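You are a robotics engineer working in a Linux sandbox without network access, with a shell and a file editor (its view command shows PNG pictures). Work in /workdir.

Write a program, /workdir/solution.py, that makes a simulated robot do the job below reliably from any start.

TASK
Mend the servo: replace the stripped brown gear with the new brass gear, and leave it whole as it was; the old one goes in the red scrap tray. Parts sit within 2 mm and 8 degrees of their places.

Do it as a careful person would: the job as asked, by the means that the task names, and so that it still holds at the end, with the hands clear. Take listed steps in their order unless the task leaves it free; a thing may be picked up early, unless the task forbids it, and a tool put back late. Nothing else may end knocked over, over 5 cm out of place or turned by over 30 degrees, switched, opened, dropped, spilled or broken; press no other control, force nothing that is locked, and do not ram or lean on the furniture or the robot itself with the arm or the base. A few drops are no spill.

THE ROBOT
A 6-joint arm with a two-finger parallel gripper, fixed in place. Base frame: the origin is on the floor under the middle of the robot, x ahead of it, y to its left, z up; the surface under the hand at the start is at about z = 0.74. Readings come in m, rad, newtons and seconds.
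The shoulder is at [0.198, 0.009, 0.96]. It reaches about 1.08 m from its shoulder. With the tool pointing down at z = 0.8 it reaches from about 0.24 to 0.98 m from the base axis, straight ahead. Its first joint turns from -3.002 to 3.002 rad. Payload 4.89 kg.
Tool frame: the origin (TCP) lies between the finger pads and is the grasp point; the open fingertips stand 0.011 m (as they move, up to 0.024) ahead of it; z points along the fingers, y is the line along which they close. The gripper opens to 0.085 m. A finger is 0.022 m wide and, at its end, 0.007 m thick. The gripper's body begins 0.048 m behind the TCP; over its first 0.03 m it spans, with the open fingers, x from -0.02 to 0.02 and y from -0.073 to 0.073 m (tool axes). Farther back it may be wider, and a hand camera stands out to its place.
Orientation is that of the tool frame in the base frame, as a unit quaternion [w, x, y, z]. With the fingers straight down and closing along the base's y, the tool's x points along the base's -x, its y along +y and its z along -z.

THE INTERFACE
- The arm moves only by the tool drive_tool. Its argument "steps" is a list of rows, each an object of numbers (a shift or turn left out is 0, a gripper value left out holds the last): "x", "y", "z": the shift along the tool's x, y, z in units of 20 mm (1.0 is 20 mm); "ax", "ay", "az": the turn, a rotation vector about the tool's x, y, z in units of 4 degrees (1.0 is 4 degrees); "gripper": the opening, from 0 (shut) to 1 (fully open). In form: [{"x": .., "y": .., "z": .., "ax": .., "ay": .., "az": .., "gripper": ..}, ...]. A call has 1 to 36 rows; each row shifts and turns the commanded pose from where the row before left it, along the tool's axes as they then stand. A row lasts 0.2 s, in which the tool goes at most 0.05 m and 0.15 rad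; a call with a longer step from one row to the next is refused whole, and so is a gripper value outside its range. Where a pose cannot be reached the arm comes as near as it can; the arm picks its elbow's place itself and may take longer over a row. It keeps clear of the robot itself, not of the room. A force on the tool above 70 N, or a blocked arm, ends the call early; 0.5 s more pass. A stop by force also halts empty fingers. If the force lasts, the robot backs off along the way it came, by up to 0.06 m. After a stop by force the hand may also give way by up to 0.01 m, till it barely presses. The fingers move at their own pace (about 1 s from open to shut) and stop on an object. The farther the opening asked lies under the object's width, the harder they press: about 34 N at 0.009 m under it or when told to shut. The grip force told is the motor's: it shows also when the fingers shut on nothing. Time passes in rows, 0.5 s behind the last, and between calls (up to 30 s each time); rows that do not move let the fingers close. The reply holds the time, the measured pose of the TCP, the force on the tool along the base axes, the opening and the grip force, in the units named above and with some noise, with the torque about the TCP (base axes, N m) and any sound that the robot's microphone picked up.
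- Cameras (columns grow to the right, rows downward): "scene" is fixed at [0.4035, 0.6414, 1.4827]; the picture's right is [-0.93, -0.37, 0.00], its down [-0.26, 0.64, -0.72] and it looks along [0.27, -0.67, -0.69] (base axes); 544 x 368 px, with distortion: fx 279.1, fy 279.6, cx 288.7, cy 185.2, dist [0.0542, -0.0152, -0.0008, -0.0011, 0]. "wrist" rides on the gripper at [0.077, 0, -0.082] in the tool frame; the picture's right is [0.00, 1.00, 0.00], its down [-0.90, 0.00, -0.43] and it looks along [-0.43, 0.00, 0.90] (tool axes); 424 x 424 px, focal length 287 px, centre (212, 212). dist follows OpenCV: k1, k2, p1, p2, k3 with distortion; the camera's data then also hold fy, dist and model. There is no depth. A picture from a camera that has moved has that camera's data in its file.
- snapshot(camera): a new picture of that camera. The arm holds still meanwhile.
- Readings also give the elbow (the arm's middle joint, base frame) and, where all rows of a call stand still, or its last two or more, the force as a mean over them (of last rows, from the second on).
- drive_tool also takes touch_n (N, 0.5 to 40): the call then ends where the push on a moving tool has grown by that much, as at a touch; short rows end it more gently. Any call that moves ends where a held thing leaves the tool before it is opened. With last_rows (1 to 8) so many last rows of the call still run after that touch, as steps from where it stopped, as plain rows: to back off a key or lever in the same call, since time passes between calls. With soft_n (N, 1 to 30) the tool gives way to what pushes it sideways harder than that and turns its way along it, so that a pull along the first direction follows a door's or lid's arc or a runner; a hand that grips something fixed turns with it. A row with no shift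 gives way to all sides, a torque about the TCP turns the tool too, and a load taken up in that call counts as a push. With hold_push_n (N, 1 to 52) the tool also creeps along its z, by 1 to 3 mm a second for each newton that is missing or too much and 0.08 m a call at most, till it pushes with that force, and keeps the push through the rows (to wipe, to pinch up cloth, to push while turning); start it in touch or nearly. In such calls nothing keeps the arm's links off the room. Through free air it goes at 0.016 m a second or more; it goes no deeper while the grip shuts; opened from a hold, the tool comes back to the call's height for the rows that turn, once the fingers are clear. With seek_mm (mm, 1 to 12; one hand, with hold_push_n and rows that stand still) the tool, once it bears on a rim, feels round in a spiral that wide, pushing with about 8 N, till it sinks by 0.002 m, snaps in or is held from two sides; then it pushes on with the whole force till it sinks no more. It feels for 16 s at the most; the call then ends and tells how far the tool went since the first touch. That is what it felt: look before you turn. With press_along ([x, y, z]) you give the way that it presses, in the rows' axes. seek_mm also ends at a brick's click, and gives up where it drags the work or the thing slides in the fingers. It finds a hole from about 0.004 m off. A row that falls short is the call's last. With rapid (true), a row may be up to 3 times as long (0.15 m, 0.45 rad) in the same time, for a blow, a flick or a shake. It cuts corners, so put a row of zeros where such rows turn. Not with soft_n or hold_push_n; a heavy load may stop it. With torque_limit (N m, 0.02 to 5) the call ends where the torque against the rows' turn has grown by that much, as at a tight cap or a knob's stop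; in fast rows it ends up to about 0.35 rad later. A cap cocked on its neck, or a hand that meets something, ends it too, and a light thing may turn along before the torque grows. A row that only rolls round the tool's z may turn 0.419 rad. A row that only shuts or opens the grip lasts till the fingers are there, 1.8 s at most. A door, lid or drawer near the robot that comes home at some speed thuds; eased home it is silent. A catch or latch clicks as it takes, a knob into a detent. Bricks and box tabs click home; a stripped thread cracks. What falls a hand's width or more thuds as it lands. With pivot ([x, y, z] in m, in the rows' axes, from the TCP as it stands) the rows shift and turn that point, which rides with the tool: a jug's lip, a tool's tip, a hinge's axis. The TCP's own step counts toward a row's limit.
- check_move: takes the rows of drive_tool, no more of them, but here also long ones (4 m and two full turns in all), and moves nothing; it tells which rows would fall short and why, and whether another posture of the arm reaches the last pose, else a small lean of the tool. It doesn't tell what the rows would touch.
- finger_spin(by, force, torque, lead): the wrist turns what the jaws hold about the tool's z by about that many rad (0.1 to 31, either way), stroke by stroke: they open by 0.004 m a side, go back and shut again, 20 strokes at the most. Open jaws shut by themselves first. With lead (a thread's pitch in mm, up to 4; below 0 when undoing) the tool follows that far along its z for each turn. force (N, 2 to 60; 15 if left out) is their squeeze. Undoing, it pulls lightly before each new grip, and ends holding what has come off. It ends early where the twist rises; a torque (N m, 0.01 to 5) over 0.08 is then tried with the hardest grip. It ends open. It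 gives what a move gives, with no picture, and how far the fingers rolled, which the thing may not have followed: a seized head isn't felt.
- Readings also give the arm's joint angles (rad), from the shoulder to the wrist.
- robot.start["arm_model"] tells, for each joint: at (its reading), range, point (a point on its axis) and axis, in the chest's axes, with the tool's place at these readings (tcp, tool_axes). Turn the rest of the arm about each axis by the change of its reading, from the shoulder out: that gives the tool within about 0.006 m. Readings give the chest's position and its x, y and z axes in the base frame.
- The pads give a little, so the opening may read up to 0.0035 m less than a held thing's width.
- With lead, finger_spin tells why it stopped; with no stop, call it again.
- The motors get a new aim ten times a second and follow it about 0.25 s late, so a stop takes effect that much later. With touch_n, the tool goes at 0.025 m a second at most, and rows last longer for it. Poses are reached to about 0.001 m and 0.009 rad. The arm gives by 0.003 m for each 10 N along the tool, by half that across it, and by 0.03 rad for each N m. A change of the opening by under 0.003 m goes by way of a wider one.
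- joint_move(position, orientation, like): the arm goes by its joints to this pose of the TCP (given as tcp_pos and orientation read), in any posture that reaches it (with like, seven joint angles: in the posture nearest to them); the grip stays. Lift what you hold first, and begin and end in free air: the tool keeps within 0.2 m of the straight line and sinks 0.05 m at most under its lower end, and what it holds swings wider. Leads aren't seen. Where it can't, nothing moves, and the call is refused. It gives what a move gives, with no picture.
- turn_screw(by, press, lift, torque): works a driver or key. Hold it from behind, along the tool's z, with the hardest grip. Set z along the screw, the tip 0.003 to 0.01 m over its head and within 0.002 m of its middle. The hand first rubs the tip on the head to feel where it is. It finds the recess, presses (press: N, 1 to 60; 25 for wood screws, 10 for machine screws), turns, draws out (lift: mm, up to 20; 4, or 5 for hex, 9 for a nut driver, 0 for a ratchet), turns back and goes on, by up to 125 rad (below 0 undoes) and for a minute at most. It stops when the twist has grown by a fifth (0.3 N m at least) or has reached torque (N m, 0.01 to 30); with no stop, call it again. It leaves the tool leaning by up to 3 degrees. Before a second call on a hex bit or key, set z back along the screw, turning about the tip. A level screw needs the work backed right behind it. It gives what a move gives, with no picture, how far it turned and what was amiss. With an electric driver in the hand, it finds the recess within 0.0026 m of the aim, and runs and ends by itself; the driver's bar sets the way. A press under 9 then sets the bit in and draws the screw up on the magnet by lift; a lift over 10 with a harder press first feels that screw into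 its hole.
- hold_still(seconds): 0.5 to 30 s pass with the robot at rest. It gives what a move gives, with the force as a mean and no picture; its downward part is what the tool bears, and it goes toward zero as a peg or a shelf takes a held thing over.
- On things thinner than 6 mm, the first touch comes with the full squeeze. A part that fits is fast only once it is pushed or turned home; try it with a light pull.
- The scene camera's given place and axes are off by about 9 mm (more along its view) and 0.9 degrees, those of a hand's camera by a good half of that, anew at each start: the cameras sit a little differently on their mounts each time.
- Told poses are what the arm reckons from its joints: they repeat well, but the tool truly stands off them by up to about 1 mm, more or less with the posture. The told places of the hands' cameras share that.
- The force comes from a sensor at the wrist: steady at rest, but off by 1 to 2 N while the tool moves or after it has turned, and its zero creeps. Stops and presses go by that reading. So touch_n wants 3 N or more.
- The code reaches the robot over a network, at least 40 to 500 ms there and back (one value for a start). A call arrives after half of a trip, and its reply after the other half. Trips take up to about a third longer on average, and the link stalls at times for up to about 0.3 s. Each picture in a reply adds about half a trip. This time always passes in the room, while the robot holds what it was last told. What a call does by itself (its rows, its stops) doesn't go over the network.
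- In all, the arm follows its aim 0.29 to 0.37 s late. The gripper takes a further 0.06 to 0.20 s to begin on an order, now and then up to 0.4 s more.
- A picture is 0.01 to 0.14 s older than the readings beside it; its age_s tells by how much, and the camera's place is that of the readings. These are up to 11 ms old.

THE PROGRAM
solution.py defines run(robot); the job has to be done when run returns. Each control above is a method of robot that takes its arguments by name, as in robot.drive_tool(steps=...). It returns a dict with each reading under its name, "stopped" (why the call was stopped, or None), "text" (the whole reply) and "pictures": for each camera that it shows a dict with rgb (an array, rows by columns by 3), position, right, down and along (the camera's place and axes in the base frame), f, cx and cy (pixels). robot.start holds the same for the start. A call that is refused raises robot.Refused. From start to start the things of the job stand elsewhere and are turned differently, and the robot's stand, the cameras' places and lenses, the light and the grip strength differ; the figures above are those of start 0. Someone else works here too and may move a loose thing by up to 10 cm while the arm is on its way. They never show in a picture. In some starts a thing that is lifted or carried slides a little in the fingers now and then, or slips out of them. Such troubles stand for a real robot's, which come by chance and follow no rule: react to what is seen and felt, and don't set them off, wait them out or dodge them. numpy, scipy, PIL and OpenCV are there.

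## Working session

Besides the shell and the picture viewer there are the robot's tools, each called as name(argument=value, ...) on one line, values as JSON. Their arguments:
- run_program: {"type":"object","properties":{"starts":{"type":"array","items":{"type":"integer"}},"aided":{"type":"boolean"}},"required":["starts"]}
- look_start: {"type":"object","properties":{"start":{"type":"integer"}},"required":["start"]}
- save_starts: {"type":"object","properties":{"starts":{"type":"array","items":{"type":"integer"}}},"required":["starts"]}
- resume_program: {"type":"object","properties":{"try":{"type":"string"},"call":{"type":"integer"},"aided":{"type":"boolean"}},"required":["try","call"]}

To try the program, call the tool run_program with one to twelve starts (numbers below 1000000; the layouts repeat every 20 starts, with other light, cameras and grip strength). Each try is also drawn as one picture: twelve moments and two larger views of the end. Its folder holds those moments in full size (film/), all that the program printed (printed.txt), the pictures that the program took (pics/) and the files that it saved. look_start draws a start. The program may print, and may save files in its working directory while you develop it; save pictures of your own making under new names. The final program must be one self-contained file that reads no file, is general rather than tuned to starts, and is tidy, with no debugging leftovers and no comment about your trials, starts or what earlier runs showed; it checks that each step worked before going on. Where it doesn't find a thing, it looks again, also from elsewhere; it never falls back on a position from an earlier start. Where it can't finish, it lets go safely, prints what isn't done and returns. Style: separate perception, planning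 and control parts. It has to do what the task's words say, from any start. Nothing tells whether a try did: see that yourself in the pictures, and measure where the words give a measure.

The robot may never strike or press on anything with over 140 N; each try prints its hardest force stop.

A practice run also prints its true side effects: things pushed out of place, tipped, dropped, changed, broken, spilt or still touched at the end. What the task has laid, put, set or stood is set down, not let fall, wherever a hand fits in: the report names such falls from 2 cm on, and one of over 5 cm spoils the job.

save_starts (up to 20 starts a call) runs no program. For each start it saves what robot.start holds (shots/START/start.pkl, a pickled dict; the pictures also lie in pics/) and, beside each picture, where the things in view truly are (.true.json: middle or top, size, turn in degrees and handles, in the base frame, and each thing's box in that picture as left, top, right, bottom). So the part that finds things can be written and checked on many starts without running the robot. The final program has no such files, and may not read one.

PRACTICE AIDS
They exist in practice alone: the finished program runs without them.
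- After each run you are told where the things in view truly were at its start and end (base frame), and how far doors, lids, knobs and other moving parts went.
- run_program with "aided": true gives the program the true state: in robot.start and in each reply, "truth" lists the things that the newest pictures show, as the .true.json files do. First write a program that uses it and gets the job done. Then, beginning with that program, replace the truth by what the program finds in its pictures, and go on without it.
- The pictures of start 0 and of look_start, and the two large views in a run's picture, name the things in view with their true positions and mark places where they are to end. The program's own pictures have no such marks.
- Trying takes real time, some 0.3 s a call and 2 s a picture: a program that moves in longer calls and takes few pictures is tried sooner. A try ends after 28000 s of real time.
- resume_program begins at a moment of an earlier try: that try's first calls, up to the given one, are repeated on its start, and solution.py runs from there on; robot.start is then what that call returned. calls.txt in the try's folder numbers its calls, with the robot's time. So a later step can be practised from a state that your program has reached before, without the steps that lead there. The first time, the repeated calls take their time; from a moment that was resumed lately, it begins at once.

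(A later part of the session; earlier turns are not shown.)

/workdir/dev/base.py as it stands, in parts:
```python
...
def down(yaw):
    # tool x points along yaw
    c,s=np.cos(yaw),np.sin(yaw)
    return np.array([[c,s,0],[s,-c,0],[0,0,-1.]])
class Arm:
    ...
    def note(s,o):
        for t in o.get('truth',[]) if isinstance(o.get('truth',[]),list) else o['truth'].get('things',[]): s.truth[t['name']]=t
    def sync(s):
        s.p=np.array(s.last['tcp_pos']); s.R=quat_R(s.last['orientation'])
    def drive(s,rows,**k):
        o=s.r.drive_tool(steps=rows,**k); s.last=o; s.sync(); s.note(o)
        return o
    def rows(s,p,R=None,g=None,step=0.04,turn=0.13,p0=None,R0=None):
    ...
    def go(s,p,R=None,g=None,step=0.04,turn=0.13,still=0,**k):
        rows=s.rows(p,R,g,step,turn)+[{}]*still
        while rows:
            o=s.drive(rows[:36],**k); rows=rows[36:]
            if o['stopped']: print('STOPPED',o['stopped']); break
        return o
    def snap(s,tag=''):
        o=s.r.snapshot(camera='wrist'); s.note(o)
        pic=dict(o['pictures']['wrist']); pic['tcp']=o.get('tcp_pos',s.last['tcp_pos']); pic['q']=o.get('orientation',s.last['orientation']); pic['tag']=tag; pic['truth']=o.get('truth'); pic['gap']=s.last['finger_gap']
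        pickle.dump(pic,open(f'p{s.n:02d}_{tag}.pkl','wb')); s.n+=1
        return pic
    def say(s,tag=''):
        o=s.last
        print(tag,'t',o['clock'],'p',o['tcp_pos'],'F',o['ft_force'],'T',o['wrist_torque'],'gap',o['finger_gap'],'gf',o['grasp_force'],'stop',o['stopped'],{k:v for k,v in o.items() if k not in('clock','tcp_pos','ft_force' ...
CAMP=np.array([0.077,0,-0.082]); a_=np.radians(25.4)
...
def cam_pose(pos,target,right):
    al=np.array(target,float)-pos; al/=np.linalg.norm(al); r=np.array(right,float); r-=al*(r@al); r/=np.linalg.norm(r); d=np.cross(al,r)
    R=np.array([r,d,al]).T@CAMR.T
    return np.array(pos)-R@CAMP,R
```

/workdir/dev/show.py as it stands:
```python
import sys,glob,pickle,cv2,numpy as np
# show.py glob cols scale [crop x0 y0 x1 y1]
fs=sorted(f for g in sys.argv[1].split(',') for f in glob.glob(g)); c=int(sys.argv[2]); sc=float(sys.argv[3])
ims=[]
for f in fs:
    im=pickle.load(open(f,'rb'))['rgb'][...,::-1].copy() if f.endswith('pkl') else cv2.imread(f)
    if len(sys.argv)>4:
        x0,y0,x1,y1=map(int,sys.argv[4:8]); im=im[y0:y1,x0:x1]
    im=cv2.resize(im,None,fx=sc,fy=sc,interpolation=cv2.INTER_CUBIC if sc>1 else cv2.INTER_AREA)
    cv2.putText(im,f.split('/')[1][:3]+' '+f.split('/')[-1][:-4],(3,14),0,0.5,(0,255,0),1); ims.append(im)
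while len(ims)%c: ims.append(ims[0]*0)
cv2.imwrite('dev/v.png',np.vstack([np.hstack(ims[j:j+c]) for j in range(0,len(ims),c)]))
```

run_program(starts=[16], aided=true)

```text
start 16: the program ran to its end; ended at 98 s after 54 calls; force stops 0; side effects: none; picture: runs/004_start16/film.png
truly, at the start (base frame, m): servo in its vice middle [0.289, 0.577, 0.779], turned 1.0 degrees; new brass gear middle [0.369, 0.482, 0.746], turned -108.0 degrees; black gear cover middle [0.289, 0.577, 0.808], turned 1.0 degrees; red servo wheel middle [0.273, 0.577, 0.829], turned 1.0 degrees; scrap tray top [0.11, 0.599, 0.744], turned -35.0 degrees; red scrap tray middle [0.11, 0.599, 0.755], turned -35.0 degrees; servo leaflet middle [0.313, 0.817, 0.873], turned 1.0 degrees; teal junior t-shirt middle [-0.249, 0.566, 0.778], its own corners (two of the hem, then the upper outer ends) [[-0.226, 0.559, 0.773], [-0.247, 0.592, 0.746], [-0.273, 0.507, 0.745], [-0.309, 0.662, 0.745]], the middle of its top edge [-0.318, 0.581, 0.746], 17% lying open
truly, at the end (base frame, m): servo in its vice middle [0.289, 0.577, 0.779], turned 1.0 degrees; new brass gear middle [0.369, 0.482, 0.746], turned -108.0 degrees; black gear cover middle [0.289, 0.577, 0.808], turned 1.0 degrees; scrap tray top [0.11, 0.599, 0.744], turned -35.0 degrees; white servo tray middle [0.567, 0.555, 0.749], turned -8.0 degrees; red scrap tray middle [0.11, 0.599, 0.755], turned -35.0 degrees; servo leaflet middle [0.313, 0.817, 0.873], turned 1.0 degrees
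he tool changed by as much as was asked; the commanded pose now lies on the row's line, as far along as the tool got"}
  rest t 57.7 p [0.2495, 0.42, 0.7636] F [-0.3, -0.4, 0.8] T [0.05, -0.05, 0.01] gap 0.034 gf 0.0 stop None {'mean force': [-0.13, -0.23, 0.64]}
  +1 t 59.7 p [0.2495, 0.42, 0.7636] F [0.0, -0.5, 3.1] T [0.01, 0.05, 0.01] gap 0.034 gf 0.2 stop None {'mean force': [-0.31, -0.57, 3.1]}
touch 0.022 t 64.4 p [0.2505, 0.4204, 0.7644] F [-0.1, -0.3, 0.3] T [0.05, 0.0, 0.03] gap 0.0224 gf 0.1 stop stopped in row 9: the force on the tool changed by as much as was asked; the commanded pose now lies on the row's line, as far along as the tool got {'stopped in row 9': "the force on the tool changed by as much as was asked; the commanded pose now lies on the row's line, as far along as the tool got"}
  rest t 66.0 p [0.2505, 0.4204, 0.7644] F [0.0, -0.4, 0.0] T [0.05, 0.01, 0.02] gap 0.0224 gf 0.1 stop None {'mean force': [-0.02, -0.3, 0.3]}
  +1 t 68.0 p [0.2504, 0.4204, 0.7644] F [-0.5, -0.5, 2.8] T [0.0, -0.01, 0.03] gap 0.0224 gf 0.3 stop None {'mean force': [-0.38, -0.7, 2.9]}
touch 0.01 t 72.7 p [0.2494, 0.4193, 0.7645] F [0.5, 0.2, 1.0] T [-0.03, 0.01, 0.02] gap 0.01 gf 0.0 stop stopped in row 9: the force on the tool changed by as much as was asked; the commanded pose now lies on the row's line, as far along as the tool got {'stopped in row 9': "the force on the tool changed by as much as was asked; the commanded pose now lies on the row's line, as far along as the tool got"}
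  rest t 74.4 p [0.2493, 0.4193, 0.7645] F [0.1, -0.1, 0.4] T [0.01, 0.01, 0.02] gap 0.01 gf 0.1 stop None {'mean force': [0.15, -0.01, 0.49]}
  +1 t 76.3 p [0.2494, 0.4193, 0.7645] F [-0.4, -0.4, 2.7] T [-0.01, -0.01, 0.03] gap 0.01 gf 0.0 stop None {'mean force': [-0.13, -0.56, 2.93]}
touch 0.0 t 81.1 p [0.2503, 0.4201, 0.7642] F [-0.1, 0.1, 1.5] T [-0.06, 0.01, 0.01] gap 0.0 gf 26.0 stop stopped in row 9: the force on the tool changed by as much as was asked; the commanded pose now lies on the row's line, as far along as the tool got {'stopped in row 9': "the force on the tool changed by as much as was asked; the commanded pose now lies on the row's line, as far along as the tool got"}
  rest t 82.8 p [0.2503, 0.4201, 0.7642] F [-0.2, 0.4, 0.6] T [-0.08, -0.03, 0.0] gap 0.0 gf 26.2 stop None {'mean force': [-0.14, 0.13, 0.89]}
  +1 t 84.6 p [0.2503, 0.4201, 0.7642] F [-0.6, -0.1, 3.4] T [-0.05, -0.05, 0.01] gap 0.0 gf 25.8 stop None {'mean force': [-0.52, -0.2, 3.35]}
```

```bash
cd /workdir; d=$(ls -d runs/* | tail -1); cat $d/printed.txt | cut -c1-200; python3 dev/show.py "$d/p*.pkl" 2 2
```

```text
a t 2.0 p [0.25, 0.4197, 0.8993] F [-0.1, -0.3, 0.5] T [0.04, 0.0, 0.01] gap 0.0852 gf 0.1 stop None {}
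zero t 3.3 p [0.2497, 0.4199, 0.8994] F [-0.2, 0.3, 0.5] T [-0.04, -0.01, 0.01] gap 0.0852 gf 0.0 stop None {'mean force': [-0.26, 0.21, 0.52]}
[0.001, -0.009, 1.0, 0.0]
zero t 4.6 p [0.2497, 0.4199, 0.8994] F [-0.4, 0.5, 0.1] T [-0.06, -0.04, 0.01] gap 0.0852 gf 0.0 stop None {'mean force': [-0.33, 0.25, 0.55]}
[0.001, -0.009, 1.0, 0.0]
zero t 5.8 p [0.2497, 0.4199, 0.8994] F [-0.4, 0.3, 0.5] T [-0.04, -0.05, 0.0] gap 0.0852 gf 0.1 stop None {'mean force': [-0.25, 0.25, 0.55]}
[0.001, -0.009, 1.0, 0.0]
zero t 7.0 p [0.2497, 0.4199, 0.8994] F [-0.1, 0.2, 0.2] T [-0.02, -0.01, 0.01] gap 0.0852 gf 0.0 stop None {'mean force': [-0.19, 0.23, 0.49]}
[0.001, -0.009, 1.0, 0.0]
+ t 8.3 p [0.2298, 0.4194, 0.8992] F [0.0, -0.3, 0.4] T [0.06, -0.01, 0.01] gap 0.0852 gf 0.0 stop None {}
- t 9.6 p [0.2497, 0.42, 0.8994] F [0.1, 0.1, 0.5] T [-0.02, 0.01, 0.0] gap 0.0852 gf 0.1 stop None {}
+ t 10.9 p [0.2295, 0.4194, 0.8993] F [-0.3, -0.4, 0.7] T [0.07, -0.03, 0.02] gap 0.0852 gf 0.0 stop None {}
- t 12.2 p [0.2492, 0.4199, 0.8995] F [-0.4, 0.1, 0.1] T [-0.02, -0.05, 0.0] gap 0.0852 gf 0.2 stop None {}
+ t 13.4 p [0.2299, 0.4192, 0.8996] F [0.2, -0.3, 0.3] T [0.04, 0.05, 0.01] gap 0.0852 gf 0.1 stop None {}
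- t 14.7 p [0.25, 0.4199, 0.8998] F [0.3, -0.2, 0.1] T [0.02, 0.02, 0.0] gap 0.0852 gf 0.0 stop None {}
+.2 t 16.0 p [0.2502, 0.4199, 0.8998] F [-0.3, 0.4, 0.2] T [-0.06, -0.06, 0.01] gap 0.0852 gf 0.1 stop None {}
+.2 t 17.3 p [0.2491, 0.42, 0.8995] F [-0.5, 0.0, 0.0] T [0.01, -0.07, 0.01] gap 0.0852 gf 0.1 stop None {}
+.2 t 18.6 p [0.2492, 0.42, 0.8995] F [-0.2, -0.1, 0.2] T [0.01, -0.02, 0.0] gap 0.0852 gf 0.1 stop None {}
+.2 t 19.8 p [0.2492, 0.42, 0.8995] F [0.0, 0.2, 0.2] T [-0.02, 0.0, 0.01] gap 0.0852 gf 0.1 stop None {}
+.2 t 21.0 p [0.2492, 0.42, 0.8995] F [-0.1, 0.1, 0.6] T [-0.01, -0.01, 0.01] gap 0.0852 gf 0.1 stop None {}
touch 0.085 t 29.4 p [0.2491, 0.4201, 0.7509] F [0.0, 0.4, 0.6] T [-0.05, 0.0, 0.0] gap 0.0852 gf 0.1 stop stopped in row 24: the force on the tool changed by as much as was asked; the commanded pose 
clock: 29.4
tcp_pos: [0.2491, 0.4201, 0.7509]
orientation: [0.001, -0.009, 1.0, 0.0]
ft_force: [0.0, 0.4, 0.6]
wrist_torque: [-0.05, 0.0, 0.0]
finger_gap: 0.0852
grasp_force: 0.1
joint angles: [0.853, 0.422, 0.0, 2.281, 2.704, 1.571, 0.836]
elbow: [0.169, 0.136, 1.348]
joints allow a turn about the tool's z of: [2.094, -3.84]
chest position: [-0.0001, 0.0001, 0.9601]
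chest axes: [[1.0, 0.0, 0.0], [0.0, 1.0, 0.0], [0.0, 0.0, 1.0]]
stopped in row 24: the force on the tool changed by as much as was asked; the commanded pose now lies on the row's line, as far along as the tool got
  rest t 31.0 p [0.2491, 0.4201, 0.7509] F [-0.5, 0.0, 0.5] T [0.0, -0.08, 0.0] gap 0.0852 gf 0.1 stop None {'mean force': [-0.03, -0.03, 0.52]}
  +1 t 32.9 p [0.2491, 0.4202, 0.7508] F [0.3, -0.4, 2.8] T [-0.01, 0.07, 0.0] gap 0.0852 gf 0.4 stop None {'mean force': [-0.22, -0.35, 2.83]}
touch 0.06 t 38.8 p [0.2499, 0.4201, 0.7591] F [0.3, 0.2, 1.0] T [-0.05, 0.03, 0.01] gap 0.0604 gf 0.5 stop stopped in row 15: the force on the tool changed by as much as was asked; the commanded pose
  rest t 40.4 p [0.2499, 0.4201, 0.7592] F [-0.1, -0.1, 0.3] T [-0.02, -0.02, 0.01] gap 0.0604 gf 0.7 stop None {'mean force': [0.04, 0.01, 0.53]}
  +1 t 42.3 p [0.2499, 0.4201, 0.7591] F [-0.3, -0.2, 3.2] T [-0.04, -0.01, 0.02] gap 0.0604 gf 0.5 stop None {'mean force': [-0.34, -0.13, 2.9]}
touch 0.045 t 47.5 p [0.2507, 0.42, 0.7618] F [0.3, -0.1, 0.7] T [0.01, 0.06, 0.03] gap 0.0452 gf 0.0 stop stopped in row 11: the force on the tool changed by as much as was asked; the commanded pose 
  rest t 49.1 p [0.2508, 0.42, 0.7618] F [0.0, 0.1, 0.5] T [-0.01, 0.03, 0.02] gap 0.0452 gf 0.1 stop None {'mean force': [-0.01, 0.07, 0.65]}
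  +1 t 51.0 p [0.2508, 0.42, 0.7618] F [-0.1, -0.3, 3.3] T [0.0, 0.02, 0.0] gap 0.0452 gf 0.0 stop None {'mean force': [-0.27, -0.26, 3.06]}
touch 0.034 t 56.1 p [0.2495, 0.42, 0.7636] F [-0.1, -0.1, 0.7] T [0.01, 0.0, 0.02] gap 0.034 gf 0.0 stop stopped in row 10: the force on the tool changed by as much as was asked; the commanded pose n
  rest t 57.7 p [0.2495, 0.42, 0.7636] F [-0.3, -0.4, 0.8] T [0.05, -0.05, 0.01] gap 0.034 gf 0.0 stop None {'mean force': [-0.13, -0.23, 0.64]}
  +1 t 59.7 p [0.2495, 0.42, 0.7636] F [0.0, -0.5, 3.1] T [0.01, 0.05, 0.01] gap 0.034 gf 0.2 stop None {'mean force': [-0.31, -0.57, 3.1]}
touch 0.022 t 64.4 p [0.2505, 0.4204, 0.7644] F [-0.1, -0.3, 0.3] T [0.05, 0.0, 0.03] gap 0.0224 gf 0.1 stop stopped in row 9: the force on the tool changed by as much as was asked; the commanded pose
  rest t 66.0 p [0.2505, 0.4204, 0.7644] F [0.0, -0.4, 0.0] T [0.05, 0.01, 0.02] gap 0.0224 gf 0.1 stop None {'mean force': [-0.02, -0.3, 0.3]}
  +1 t 68.0 p [0.2504, 0.4204, 0.7644] F [-0.5, -0.5, 2.8] T [0.0, -0.01, 0.03] gap 0.0224 gf 0.3 stop None {'mean force': [-0.38, -0.7, 2.9]}
touch 0.01 t 72.7 p [0.2494, 0.4193, 0.7645] F [0.5, 0.2, 1.0] T [-0.03, 0.01, 0.02] gap 0.01 gf 0.0 stop stopped in row 9: the force on the tool changed by as much as was asked; the commanded pose no
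  rest t 74.4 p [0.2493, 0.4193, 0.7645] F [0.1, -0.1, 0.4] T [0.01, 0.01, 0.02] gap 0.01 gf 0.1 stop None {'mean force': [0.15, -0.01, 0.49]}
  +1 t 76.3 p [0.2494, 0.4193, 0.7645] F [-0.4, -0.4, 2.7] T [-0.01, -0.01, 0.03] gap 0.01 gf 0.0 stop None {'mean force': [-0.13, -0.56, 2.93]}
touch 0.0 t 81.1 p [0.2503, 0.4201, 0.7642] F [-0.1, 0.1, 1.5] T [-0.06, 0.01, 0.01] gap 0.0 gf 26.0 stop stopped in row 9: the force on the tool changed by as much as was asked; the commanded pose no
  rest t 82.8 p [0.2503, 0.4201, 0.7642] F [-0.2, 0.4, 0.6] T [-0.08, -0.03, 0.0] gap 0.0 gf 26.2 stop None {'mean force': [-0.14, 0.13, 0.89]}
  +1 t 84.6 p [0.2503, 0.4201, 0.7642] F [-0.6, -0.1, 3.4] T [-0.05, -0.05, 0.01] gap 0.0 gf 25.8 stop None {'mean force': [-0.52, -0.2, 3.35]}
```

View /workdir/dev/v.png

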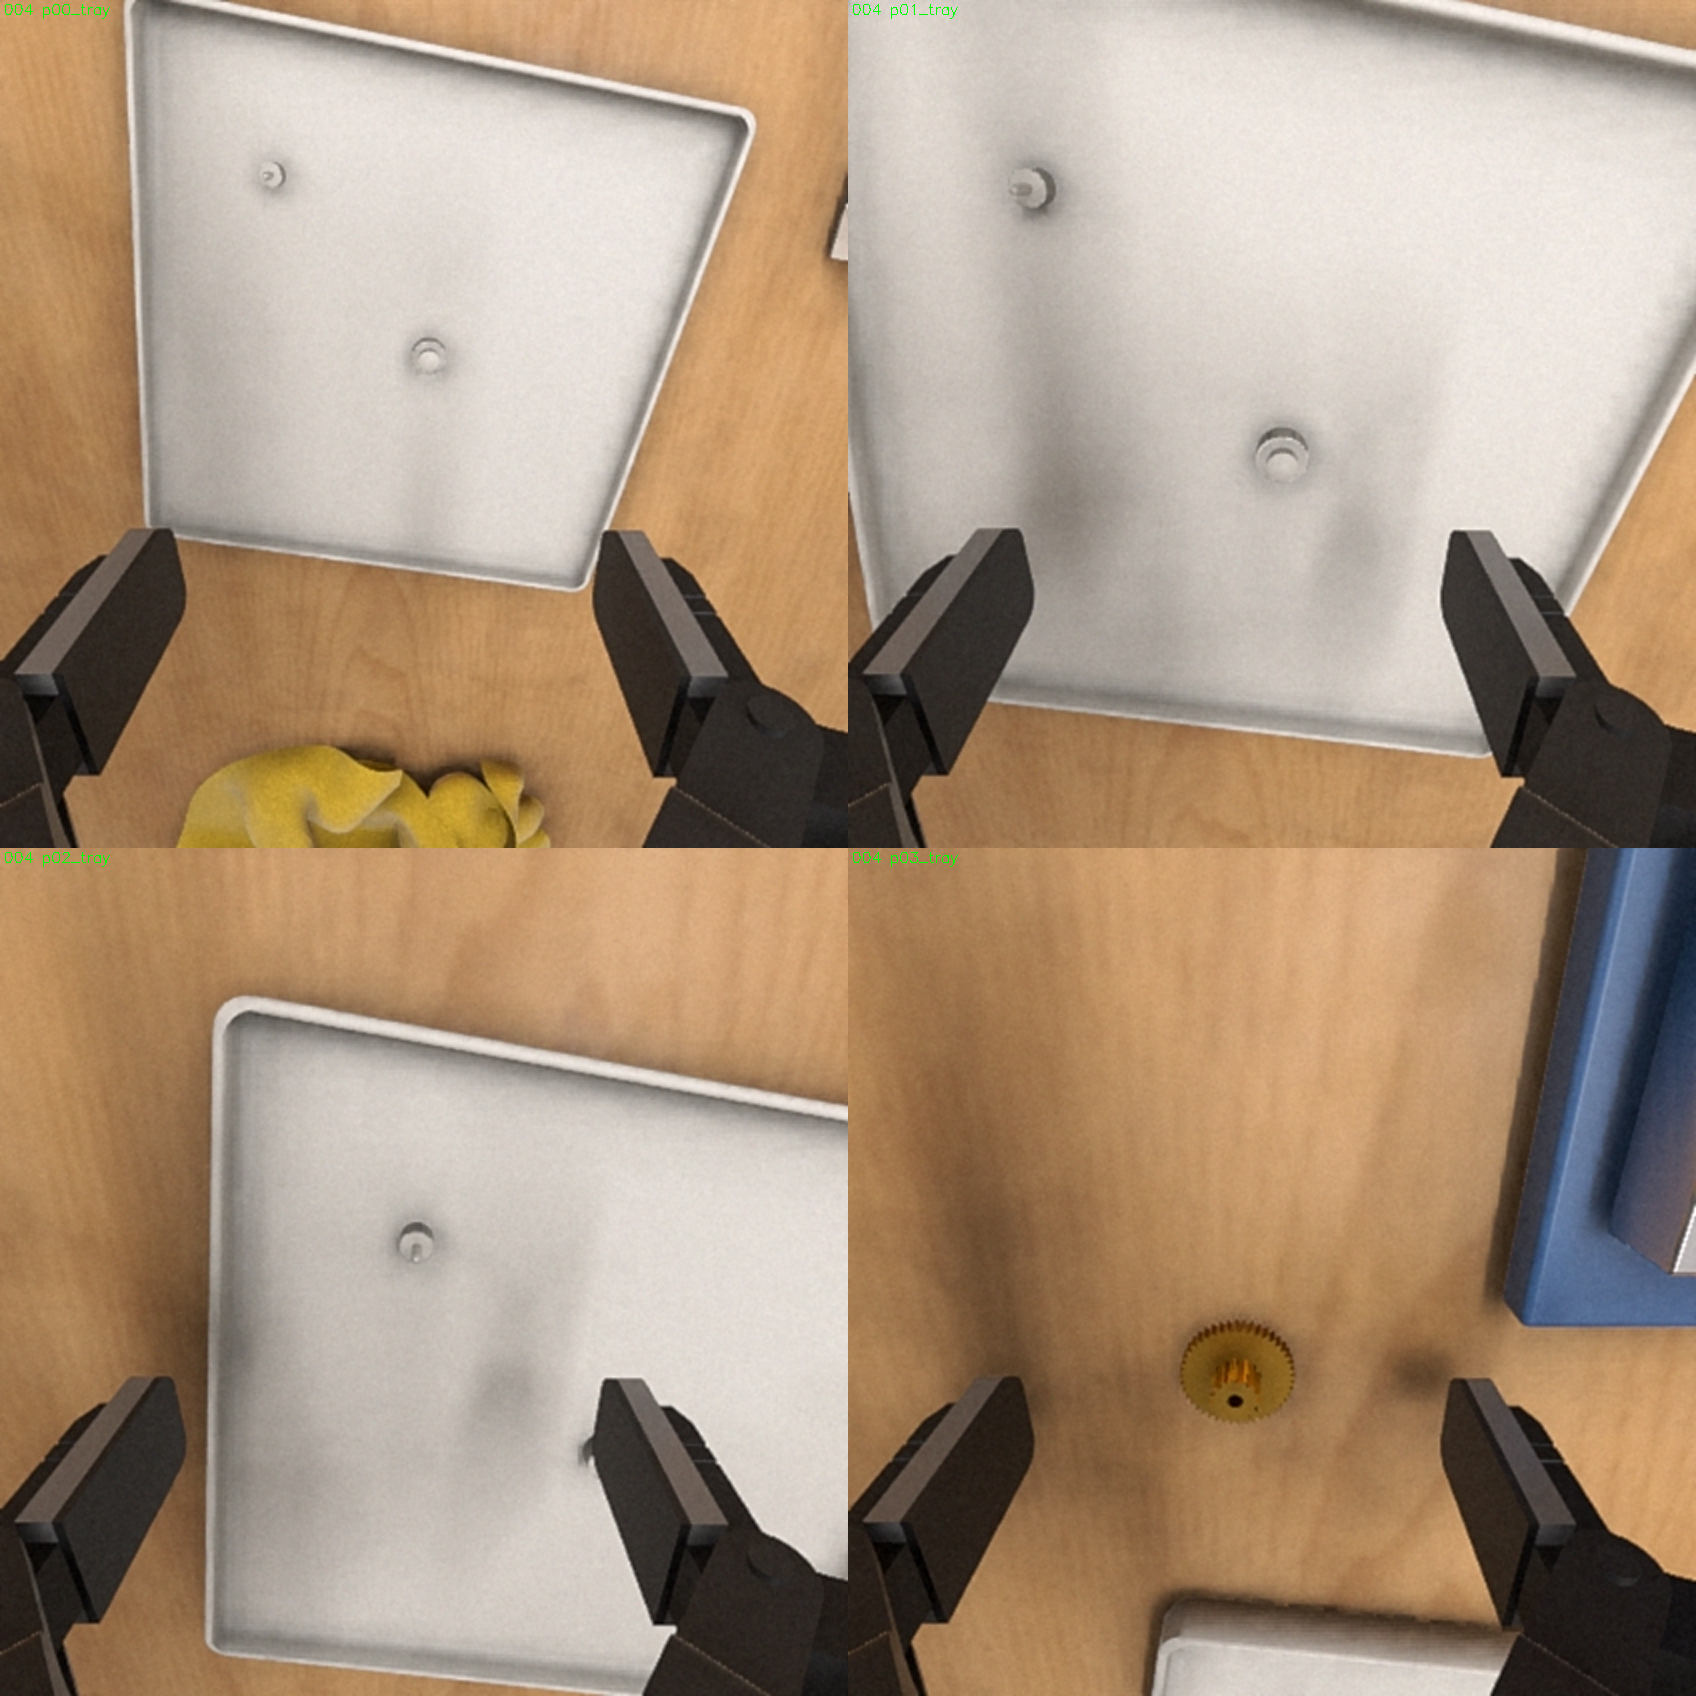

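```bash
cd /workdir; python3 - <<'E'
s=open('dev/base.py').read()
s=s.replace("""        o=s.r.drive_tool(steps=rows,**k); s.last=o; s.sync(); s.note(o)
""","""        o=s.r.drive_tool(steps=rows,**k); s.last=o; s.note(o)
        p0=s.p.copy()
        for r in rows:
            s.p=s.p+s.R@np.array([r.get(a,0) for a in 'xyz'])*0.02
            s.R=s.R@Rot.from_rotvec(np.radians([4*r.get(a,0) for a in('ax','ay','az')])).as_matrix()
        if o['stopped'] or 'hold_push_n' in k:
            d=s.p-p0
            if np.linalg.norm(d)<1e-6: d=s.R[:,2]
            d=d/np.linalg.norm(d); s.p=p0+d*(d@(np.array(o['tcp_pos'])-p0))
""")
s=s.replace("'stop',o['stopped'],{k:v for k,v in o.items() if k not in","'cmd',s.p.round(4),(o['stopped'] or '').replace('the force on the tool changed by as much as was asked','TOUCH').split('; the commanded')[0],{k:v for k,v in o.items() if not k.startswith('stopped in') and k not in")
open('dev/base.py','w').write(s)
E
cat dev/base.py > solution.py; cat >> solution.py <<'E'
def run(robot):
    A=Arm(robot)
    R=down(np.radians(181))
    C=np.array([0.289,0.577]); W=np.array([0.273,0.5767])
    def tr(*names):
        for t in A.last['truth']:
            if any(n in t['name'] for n in('gear','wheel','bearing','vice')): print('    ',t['name'],t['centre'],t['size'],t['yaw'],t['tilt'],t['foot_top_z'])
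    def take(xy,ztip,w,tag,up=12):
        A.go([*xy,0.90],R,g=w+0.014,still=3); A.snap(tag)
        A.go([*xy,ztip+0.024],R,step=0.01); A.say(tag); A.snap(tag); A.drive([{}]); tr()
        A.drive([dict(gripper=max(0,w-0.009)/0.085),{},{}]); A.say(' shut')
        for i in range(up):
            A.go(A.p+[0,0,0.0015],still=2); A.say('  up')
        A.go([*xy,0.90],step=0.01); A.snap(tag)
    def put(xy,z,w,tag):
        A.go([*xy,0.90]); A.go([*xy,z+0.01]); A.go([*xy,z-0.006],step=0.001,touch_n=3); A.say('put')
        A.drive([dict(gripper=(w+0.014)/0.085),{}]); A.go(A.p+[0,0,0.02]); A.snap(tag); A.go([*xy,0.90])
    take(W,0.8245,0.03,'wheel',8); put([0.2,0.45],0.7645,0.03,'wheel')
    take(C,0.803,0.034,'cover',8); put([0.28,0.40],0.773,0.034,'cover')
    for yaw in (181,226,271):
        A.go([*(C+W)/2,0.865],down(np.radians(yaw)),g=0.085); A.snap('open'); A.drive([{}]); tr()
    c=np.array([*(C+W)/2,0.81])
    p,R2=cam_pose(c+[0,-0.11,0.04],c,[-1,0,0]); print(p); A.go(p,R2); A.snap('side')
    A.go([*W,0.9],R)
E
```

```text
(no output)
```

run_program(starts=[16], aided=true)

```text
start 16: the program ran to its end; ended at 97 s after 58 calls; force stops 0; side effects: none; picture: runs/005_start16/film.png
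truly, at the start (base frame, m): servo in its vice middle [0.289, 0.577, 0.779], turned 1.0 degrees; new brass gear middle [0.369, 0.482, 0.746], turned -108.0 degrees; black gear cover middle [0.289, 0.577, 0.808], turned 1.0 degrees; red servo wheel middle [0.273, 0.577, 0.829], turned 1.0 degrees; scrap tray top [0.11, 0.599, 0.744], turned -35.0 degrees; red scrap tray middle [0.11, 0.599, 0.755], turned -35.0 degrees; servo leaflet middle [0.313, 0.817, 0.873], turned 1.0 degrees; teal junior t-shirt middle [-0.249, 0.566, 0.778], its own corners (two of the hem, then the upper outer ends) [[-0.226, 0.559, 0.773], [-0.247, 0.592, 0.746], [-0.273, 0.507, 0.745], [-0.309, 0.662, 0.745]], the middle of its top edge [-0.318, 0.581, 0.746], 17% lying open
truly, at the end (base frame, m): servo in its vice middle [0.289, 0.577, 0.779], turned 1.0 degrees; silver second gear middle [0.273, 0.577, 0.803], turned 1.0 degrees; new brass gear middle [0.369, 0.482, 0.746], turned -108.0 degrees; grey output gear middle [0.273, 0.577, 0.819], turned 1.0 degrees; ball bearing middle [0.273, 0.577, 0.816], turned 1.0 degrees; black gear cover middle [0.28, 0.4, 0.754], turned 1.0 degrees; red servo wheel middle [0.199, 0.45, 0.745], turned 1.0 degrees; stripped brown gear middle [0.29, 0.577, 0.808], turned 1.0 degrees; scrap tray top [0.11, 0.599, 0.744], turned -35.0 degrees; red scrap tray middle [0.11, 0.599, 0.755], turned -35.0 degrees; servo leaflet middle [0.313, 0.817, 0.873], turned 1.0 degrees; white servo tray middle [0.567, 0.555, 0.749], turned -8.0 degrees
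.15, -0.52]}
STOPPED stopped in row 13: the force on the tool changed by as much as was asked; the commanded pose now lies on the row's line, as far along as the tool got
put t 71.9 p [0.2803, 0.3999, 0.7735] F [-0.1, 0.3, 0.0] T [-0.04, -0.02, 0.01] gap 0.034 gf 26.8 cmd [0.28   0.4    0.7735] stopped in row 13: TOUCH {}
     servo in its vice [0.289, 0.577, 0.779] [0.12, 0.084, 0.078] 1.0 0 [0.74, 0.818]
     silver second gear [0.273, 0.577, 0.803] [0.023, 0.022, 0.01] 1.0 0 [0.798, 0.807]
     new brass gear [0.369, 0.482, 0.746] [0.023, 0.022, 0.012] -108.0 0 [0.74, 0.752]
     grey output gear [0.273, 0.577, 0.819] [0.023, 0.022, 0.024] 1.0 0 [0.807, 0.831]
     ball bearing [0.273, 0.577, 0.816] [0.019, 0.018, 0.005] 1.0 0 [0.813, 0.818]
     black gear cover [0.28, 0.4, 0.754] [0.068, 0.034, 0.028] 1.0 0 [0.74, 0.768]
     red servo wheel [0.199, 0.45, 0.745] [0.03, 0.03, 0.01] 1.0 0 [0.74, 0.75]
     stripped brown gear [0.29, 0.577, 0.808] [0.023, 0.022, 0.012] 1.0 0 [0.802, 0.814]
     servo in its vice [0.289, 0.577, 0.779] [0.12, 0.084, 0.078] 1.0 0 [0.74, 0.818]
     white first gear [0.29, 0.577, 0.798] [0.023, 0.022, 0.008] 1.0 0 [0.794, 0.802]
     silver second gear [0.273, 0.577, 0.803] [0.023, 0.022, 0.01] 1.0 0 [0.798, 0.807]
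     new brass gear [0.369, 0.482, 0.746] [0.023, 0.022, 0.012] -108.0 0 [0.74, 0.752]
     grey output gear [0.273, 0.577, 0.819] [0.023, 0.022, 0.024] 1.0 0 [0.807, 0.831]
     ball bearing [0.273, 0.577, 0.816] [0.019, 0.018, 0.005] 1.0 0 [0.813, 0.818]
     black gear cover [0.28, 0.4, 0.754] [0.068, 0.034, 0.028] 1.0 0 [0.74, 0.768]
     stripped brown gear [0.29, 0.577, 0.808] [0.023, 0.022, 0.012] 1.0 0 [0.802, 0.814]
     servo in its vice [0.289, 0.577, 0.779] [0.12, 0.084, 0.078] 1.0 0 [0.74, 0.818]
     white first gear [0.29, 0.577, 0.798] [0.023, 0.022, 0.008] 1.0 0 [0.794, 0.802]
     silver second gear [0.273, 0.577, 0.803] [0.023, 0.022, 0.01] 1.0 0 [0.798, 0.807]
     new brass gear [0.369, 0.482, 0.746] [0.023, 0.022, 0.012] -108.0 0 [0.74, 0.752]
     grey output gear [0.273, 0.577, 0.819] [0.023, 0.022, 0.024] 1.0 0 [0.807, 0.831]
     ball bearing [0.273, 0.577, 0.816] [0.019, 0.018, 0.005] 1.0 0 [0.813, 0.818]
     black gear cover [0.28, 0.4, 0.754] [0.068, 0.034, 0.028] 1.0 0 [0.74, 0.768]
     red servo wheel [0.199, 0.45, 0.745] [0.03, 0.03, 0.01] 1.0 0 [0.74, 0.75]
     stripped brown gear [0.29, 0.577, 0.808] [0.023, 0.022, 0.012] 1.0 0 [0.802, 0.814]
[0.281      0.57925382 0.84571279]
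```

```bash
cd /workdir; d=$(ls -d runs/* | tail -1); cat $d/printed.txt | cut -c1-260; python3 dev/show.py "$d/p*.pkl" 4 1.7 70 130 354 414
```

```text
wheel t 5.6 p [0.2726, 0.5767, 0.8483] F [-0.3, 0.4, 0.6] T [-0.04, -0.03, 0.01] gap 0.0436 gf 0.1 cmd [0.273  0.5767 0.8485]  {}
     servo in its vice [0.289, 0.577, 0.779] [0.12, 0.084, 0.078] 1.0 0 [0.74, 0.818]
     new brass gear [0.369, 0.482, 0.746] [0.023, 0.022, 0.012] -108.0 0 [0.74, 0.752]
     grey output gear [0.273, 0.577, 0.819] [0.023, 0.022, 0.024] 1.0 0 [0.807, 0.831]
     black gear cover [0.289, 0.577, 0.808] [0.068, 0.034, 0.028] 1.0 0 [0.794, 0.822]
     red servo wheel [0.273, 0.577, 0.829] [0.03, 0.03, 0.01] 1.0 0 [0.824, 0.834]
 shut t 10.2 p [0.2727, 0.577, 0.8486] F [-0.1, 0.4, 0.5] T [-0.03, -0.01, 0.04] gap 0.03 gf 31.2 cmd [0.273  0.5767 0.8485]  {'mean force': [0.0, 0.51, 0.42]}
  up t 11.9 p [0.2727, 0.577, 0.8486] F [0.0, 0.1, -2.5] T [0.01, 0.0, 0.02] gap 0.03 gf 31.7 cmd [0.273  0.5767 0.85  ]  {'mean force': [0.19, 0.52, -2.36]}
  up t 13.5 p [0.2726, 0.5771, 0.8513] F [0.1, -0.1, 0.0] T [0.02, 0.03, 0.02] gap 0.03 gf 32.0 cmd [0.273  0.5767 0.8515]  {'mean force': [0.0, -0.09, -0.13], 'heard': 'pop'}
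  up t 15.1 p [0.2727, 0.5772, 0.8526] F [0.1, 0.1, 0.0] T [0.0, 0.01, 0.0] gap 0.03 gf 31.8 cmd [0.273  0.5767 0.853 ]  {'mean force': [-0.03, -0.07, 0.1]}
  up t 16.8 p [0.2726, 0.5771, 0.8543] F [0.0, 0.3, -0.2] T [-0.05, 0.0, 0.0] gap 0.03 gf 31.3 cmd [0.273  0.5767 0.8545]  {'mean force': [-0.12, 0.44, 0.09]}
  up t 18.5 p [0.2727, 0.5772, 0.8553] F [-0.1, 0.3, 0.0] T [-0.04, 0.01, 0.0] gap 0.03 gf 31.3 cmd [0.273  0.5767 0.856 ]  {'mean force': [-0.15, 0.39, -0.12]}
  up t 20.1 p [0.2728, 0.5773, 0.8573] F [0.1, 0.3, -0.1] T [-0.03, 0.02, 0.0] gap 0.03 gf 31.6 cmd [0.273  0.5767 0.8575]  {'mean force': [-0.08, 0.16, -0.15]}
  up t 21.8 p [0.2728, 0.5772, 0.8583] F [0.0, 0.2, 0.3] T [-0.04, 0.01, 0.01] gap 0.03 gf 31.1 cmd [0.273  0.5767 0.859 ]  {'mean force': [0.0, 0.0, 0.16]}
  up t 23.4 p [0.2727, 0.577, 0.8603] F [-0.5, 0.0, 0.0] T [0.0, -0.08, -0.01] gap 0.03 gf 31.7 cmd [0.273  0.5767 0.8605]  {'mean force': [-0.23, 0.13, 0.04]}
STOPPED stopped in row 14: the force on the tool changed by as much as was asked; the commanded pose now lies on the row's line, as far along as the tool got
put t 33.4 p [0.1998, 0.4501, 0.7641] F [-0.1, 0.2, -0.1] T [-0.02, -0.01, 0.02] gap 0.03 gf 30.4 cmd [0.2    0.45   0.7641] stopped in row 14: TOUCH {}
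cover t 44.5 p [0.2888, 0.5771, 0.8271] F [0.0, 0.0, -0.5] T [0.0, 0.0, -0.01] gap 0.0488 gf 0.1 cmd [0.289 0.577 0.827]  {}
     servo in its vice [0.289, 0.577, 0.779] [0.12, 0.084, 0.078] 1.0 0 [0.74, 0.818]
     new brass gear [0.369, 0.482, 0.746] [0.023, 0.022, 0.012] -108.0 0 [0.74, 0.752]
     grey output gear [0.273, 0.577, 0.819] [0.023, 0.022, 0.024] 1.0 0 [0.807, 0.831]
     black gear cover [0.289, 0.577, 0.808] [0.068, 0.034, 0.028] 1.0 0 [0.794, 0.822]
 shut t 48.3 p [0.2888, 0.5776, 0.8275] F [-0.4, 2.5, 0.5] T [0.0, -0.05, 0.03] gap 0.034 gf 27.6 cmd [0.289 0.577 0.827]  {'mean force': [-0.07, 1.48, 0.06]}
  up t 50.0 p [0.2888, 0.5776, 0.8275] F [0.1, 0.8, -3.0] T [-0.02, 0.0, 0.02] gap 0.034 gf 27.0 cmd [0.289  0.577  0.8285]  {'mean force': [0.18, 1.15, -2.47]}
  up t 51.7 p [0.2888, 0.5776, 0.8275] F [-0.2, -0.6, -6.3] T [0.08, -0.04, 0.02] gap 0.034 gf 27.7 cmd [0.289 0.577 0.83 ]  {'mean force': [0.19, 0.19, -6.0]}
  up t 53.3 p [0.2886, 0.5778, 0.8317] F [-0.2, 0.0, -0.5] T [0.0, -0.03, 0.01] gap 0.034 gf 27.3 cmd [0.289  0.577  0.8315]  {'mean force': [0.05, -0.06, -1.79], 'heard': 'pop'}
  up t 55.0 p [0.2885, 0.5776, 0.8325] F [0.2, 0.3, -0.3] T [-0.04, 0.05, -0.01] gap 0.034 gf 27.2 cmd [0.289 0.577 0.833]  {'mean force': [0.05, 0.04, -0.43]}
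  up t 56.6 p [0.2889, 0.5777, 0.8345] F [0.0, -0.1, -0.7] T [0.01, 0.01, 0.0] gap 0.034 gf 27.4 cmd [0.289  0.577  0.8345]  {'mean force': [-0.03, -0.06, -0.62]}
  up t 58.3 p [0.2888, 0.5777, 0.8353] F [-0.1, 0.1, -0.7] T [-0.01, 0.02, 0.01] gap 0.034 gf 27.3 cmd [0.289 0.577 0.836]  {'mean force': [-0.09, 0.17, -0.6]}
  up t 59.9 p [0.289, 0.5775, 0.8375] F [-0.2, 0.0, -0.7] T [0.0, 0.0, 0.0] gap 0.034 gf 27.1 cmd [0.289  0.577  0.8375]  {'mean force': [-0.04, 0.02, -0.56]}
  up t 61.6 p [0.2888, 0.5777, 0.8392] F [-0.1, 0.4, -0.1] T [-0.08, 0.01, -0.01] gap 0.034 gf 26.9 cmd [0.289 0.577 0.839]  {'mean force': [0.01, 0.15, -0.52]}
STOPPED stopped in row 13: the force on the tool changed by as much as was asked; the commanded pose now lies on the row's line, as far along as the tool got
put t 71.9 p [0.2803, 0.3999, 0.7735] F [-0.1, 0.3, 0.0] T [-0.04, -0.02, 0.01] gap 0.034 gf 26.8 cmd [0.28   0.4    0.7735] stopped in row 13: TOUCH {}
     servo in its vice [0.289, 0.577, 0.779] [0.12, 0.084, 0.078] 1.0 0 [0.74, 0.818]
     silver second gear [0.273, 0.577, 0.803] [0.023, 0.022, 0.01] 1.0 0 [0.798, 0.807]
     new brass gear [0.369, 0.482, 0.746] [0.023, 0.022, 0.012] -108.0 0 [0.74, 0.752]
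     grey output gear [0.273, 0.577, 0.819] [0.023, 0.022, 0.024] 1.0 0 [0.807, 0.831]
     ball bearing [0.273, 0.577, 0.816] [0.019, 0.018, 0.005] 1.0 0 [0.813, 0.818]
     black gear cover [0.28, 0.4, 0.754] [0.068, 0.034, 0.028] 1.0 0 [0.74, 0.768]
     red servo wheel [0.199, 0.45, 0.745] [0.03, 0.03, 0.01] 1.0 0 [0.74, 0.75]
     stripped brown gear [0.29, 0.577, 0.808] [0.023, 0.022, 0.012] 1.0 0 [0.802, 0.814]
     servo in its vice [0.289, 0.577, 0.779] [0.12, 0.084, 0.078] 1.0 0 [0.74, 0.818]
     white first gear [0.29, 0.577, 0.798] [0.023, 0.022, 0.008] 1.0 0 [0.794, 0.802]
     silver second gear [0.273, 0.577, 0.803] [0.023, 0.022, 0.01] 1.0 0 [0.798, 0.807]
     new brass gear [0.369, 0.482, 0.746] [0.023, 0.022, 0.012] -108.0 0 [0.74, 0.752]
     grey output gear [0.273, 0.577, 0.819] [0.023, 0.022, 0.024] 1.0 0 [0.807, 0.831]
     ball bearing [0.273, 0.577, 0.816] [0.019, 0.018, 0.005] 1.0 0 [0.813, 0.818]
     black gear cover [0.28, 0.4, 0.754] [0.068, 0.034, 0.028] 1.0 0 [0.74, 0.768]
     stripped brown gear [0.29, 0.577, 0.808] [0.023, 0.022, 0.012] 1.0 0 [0.802, 0.814]
     servo in its vice [0.289, 0.577, 0.779] [0.12, 0.084, 0.078] 1.0 0 [0.74, 0.818]
     white first gear [0.29, 0.577, 0.798] [0.023, 0.022, 0.008] 1.0 0 [0.794, 0.802]
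     silver second gear [0.273, 0.577, 0.803] [0.023, 0.022, 0.01] 1.0 0 [0.798, 0.807]
     new brass gear [0.369, 0.482, 0.746] [0.023, 0.022, 0.012] -108.0 0 [0.74, 0.752]
     grey output gear [0.273, 0.577, 0.819] [0.023, 0.022, 0.024] 1.0 0 [0.807, 0.831]
     ball bearing [0.273, 0.577, 0.816] [0.019, 0.018, 0.005] 1.0 0 [0.813, 0.818]
     black gear cover [0.28, 0.4, 0.754] [0.068, 0.034, 0.028] 1.0 0 [0.74, 0.768]
     red servo wheel [0.199, 0.45, 0.745] [0.03, 0.03, 0.01] 1.0 0 [0.74, 0.75]
     stripped brown gear [0.29, 0.577, 0.808] [0.023, 0.022, 0.012] 1.0 0 [0.802, 0.814]
[0.281      0.57925382 0.84571279]
```

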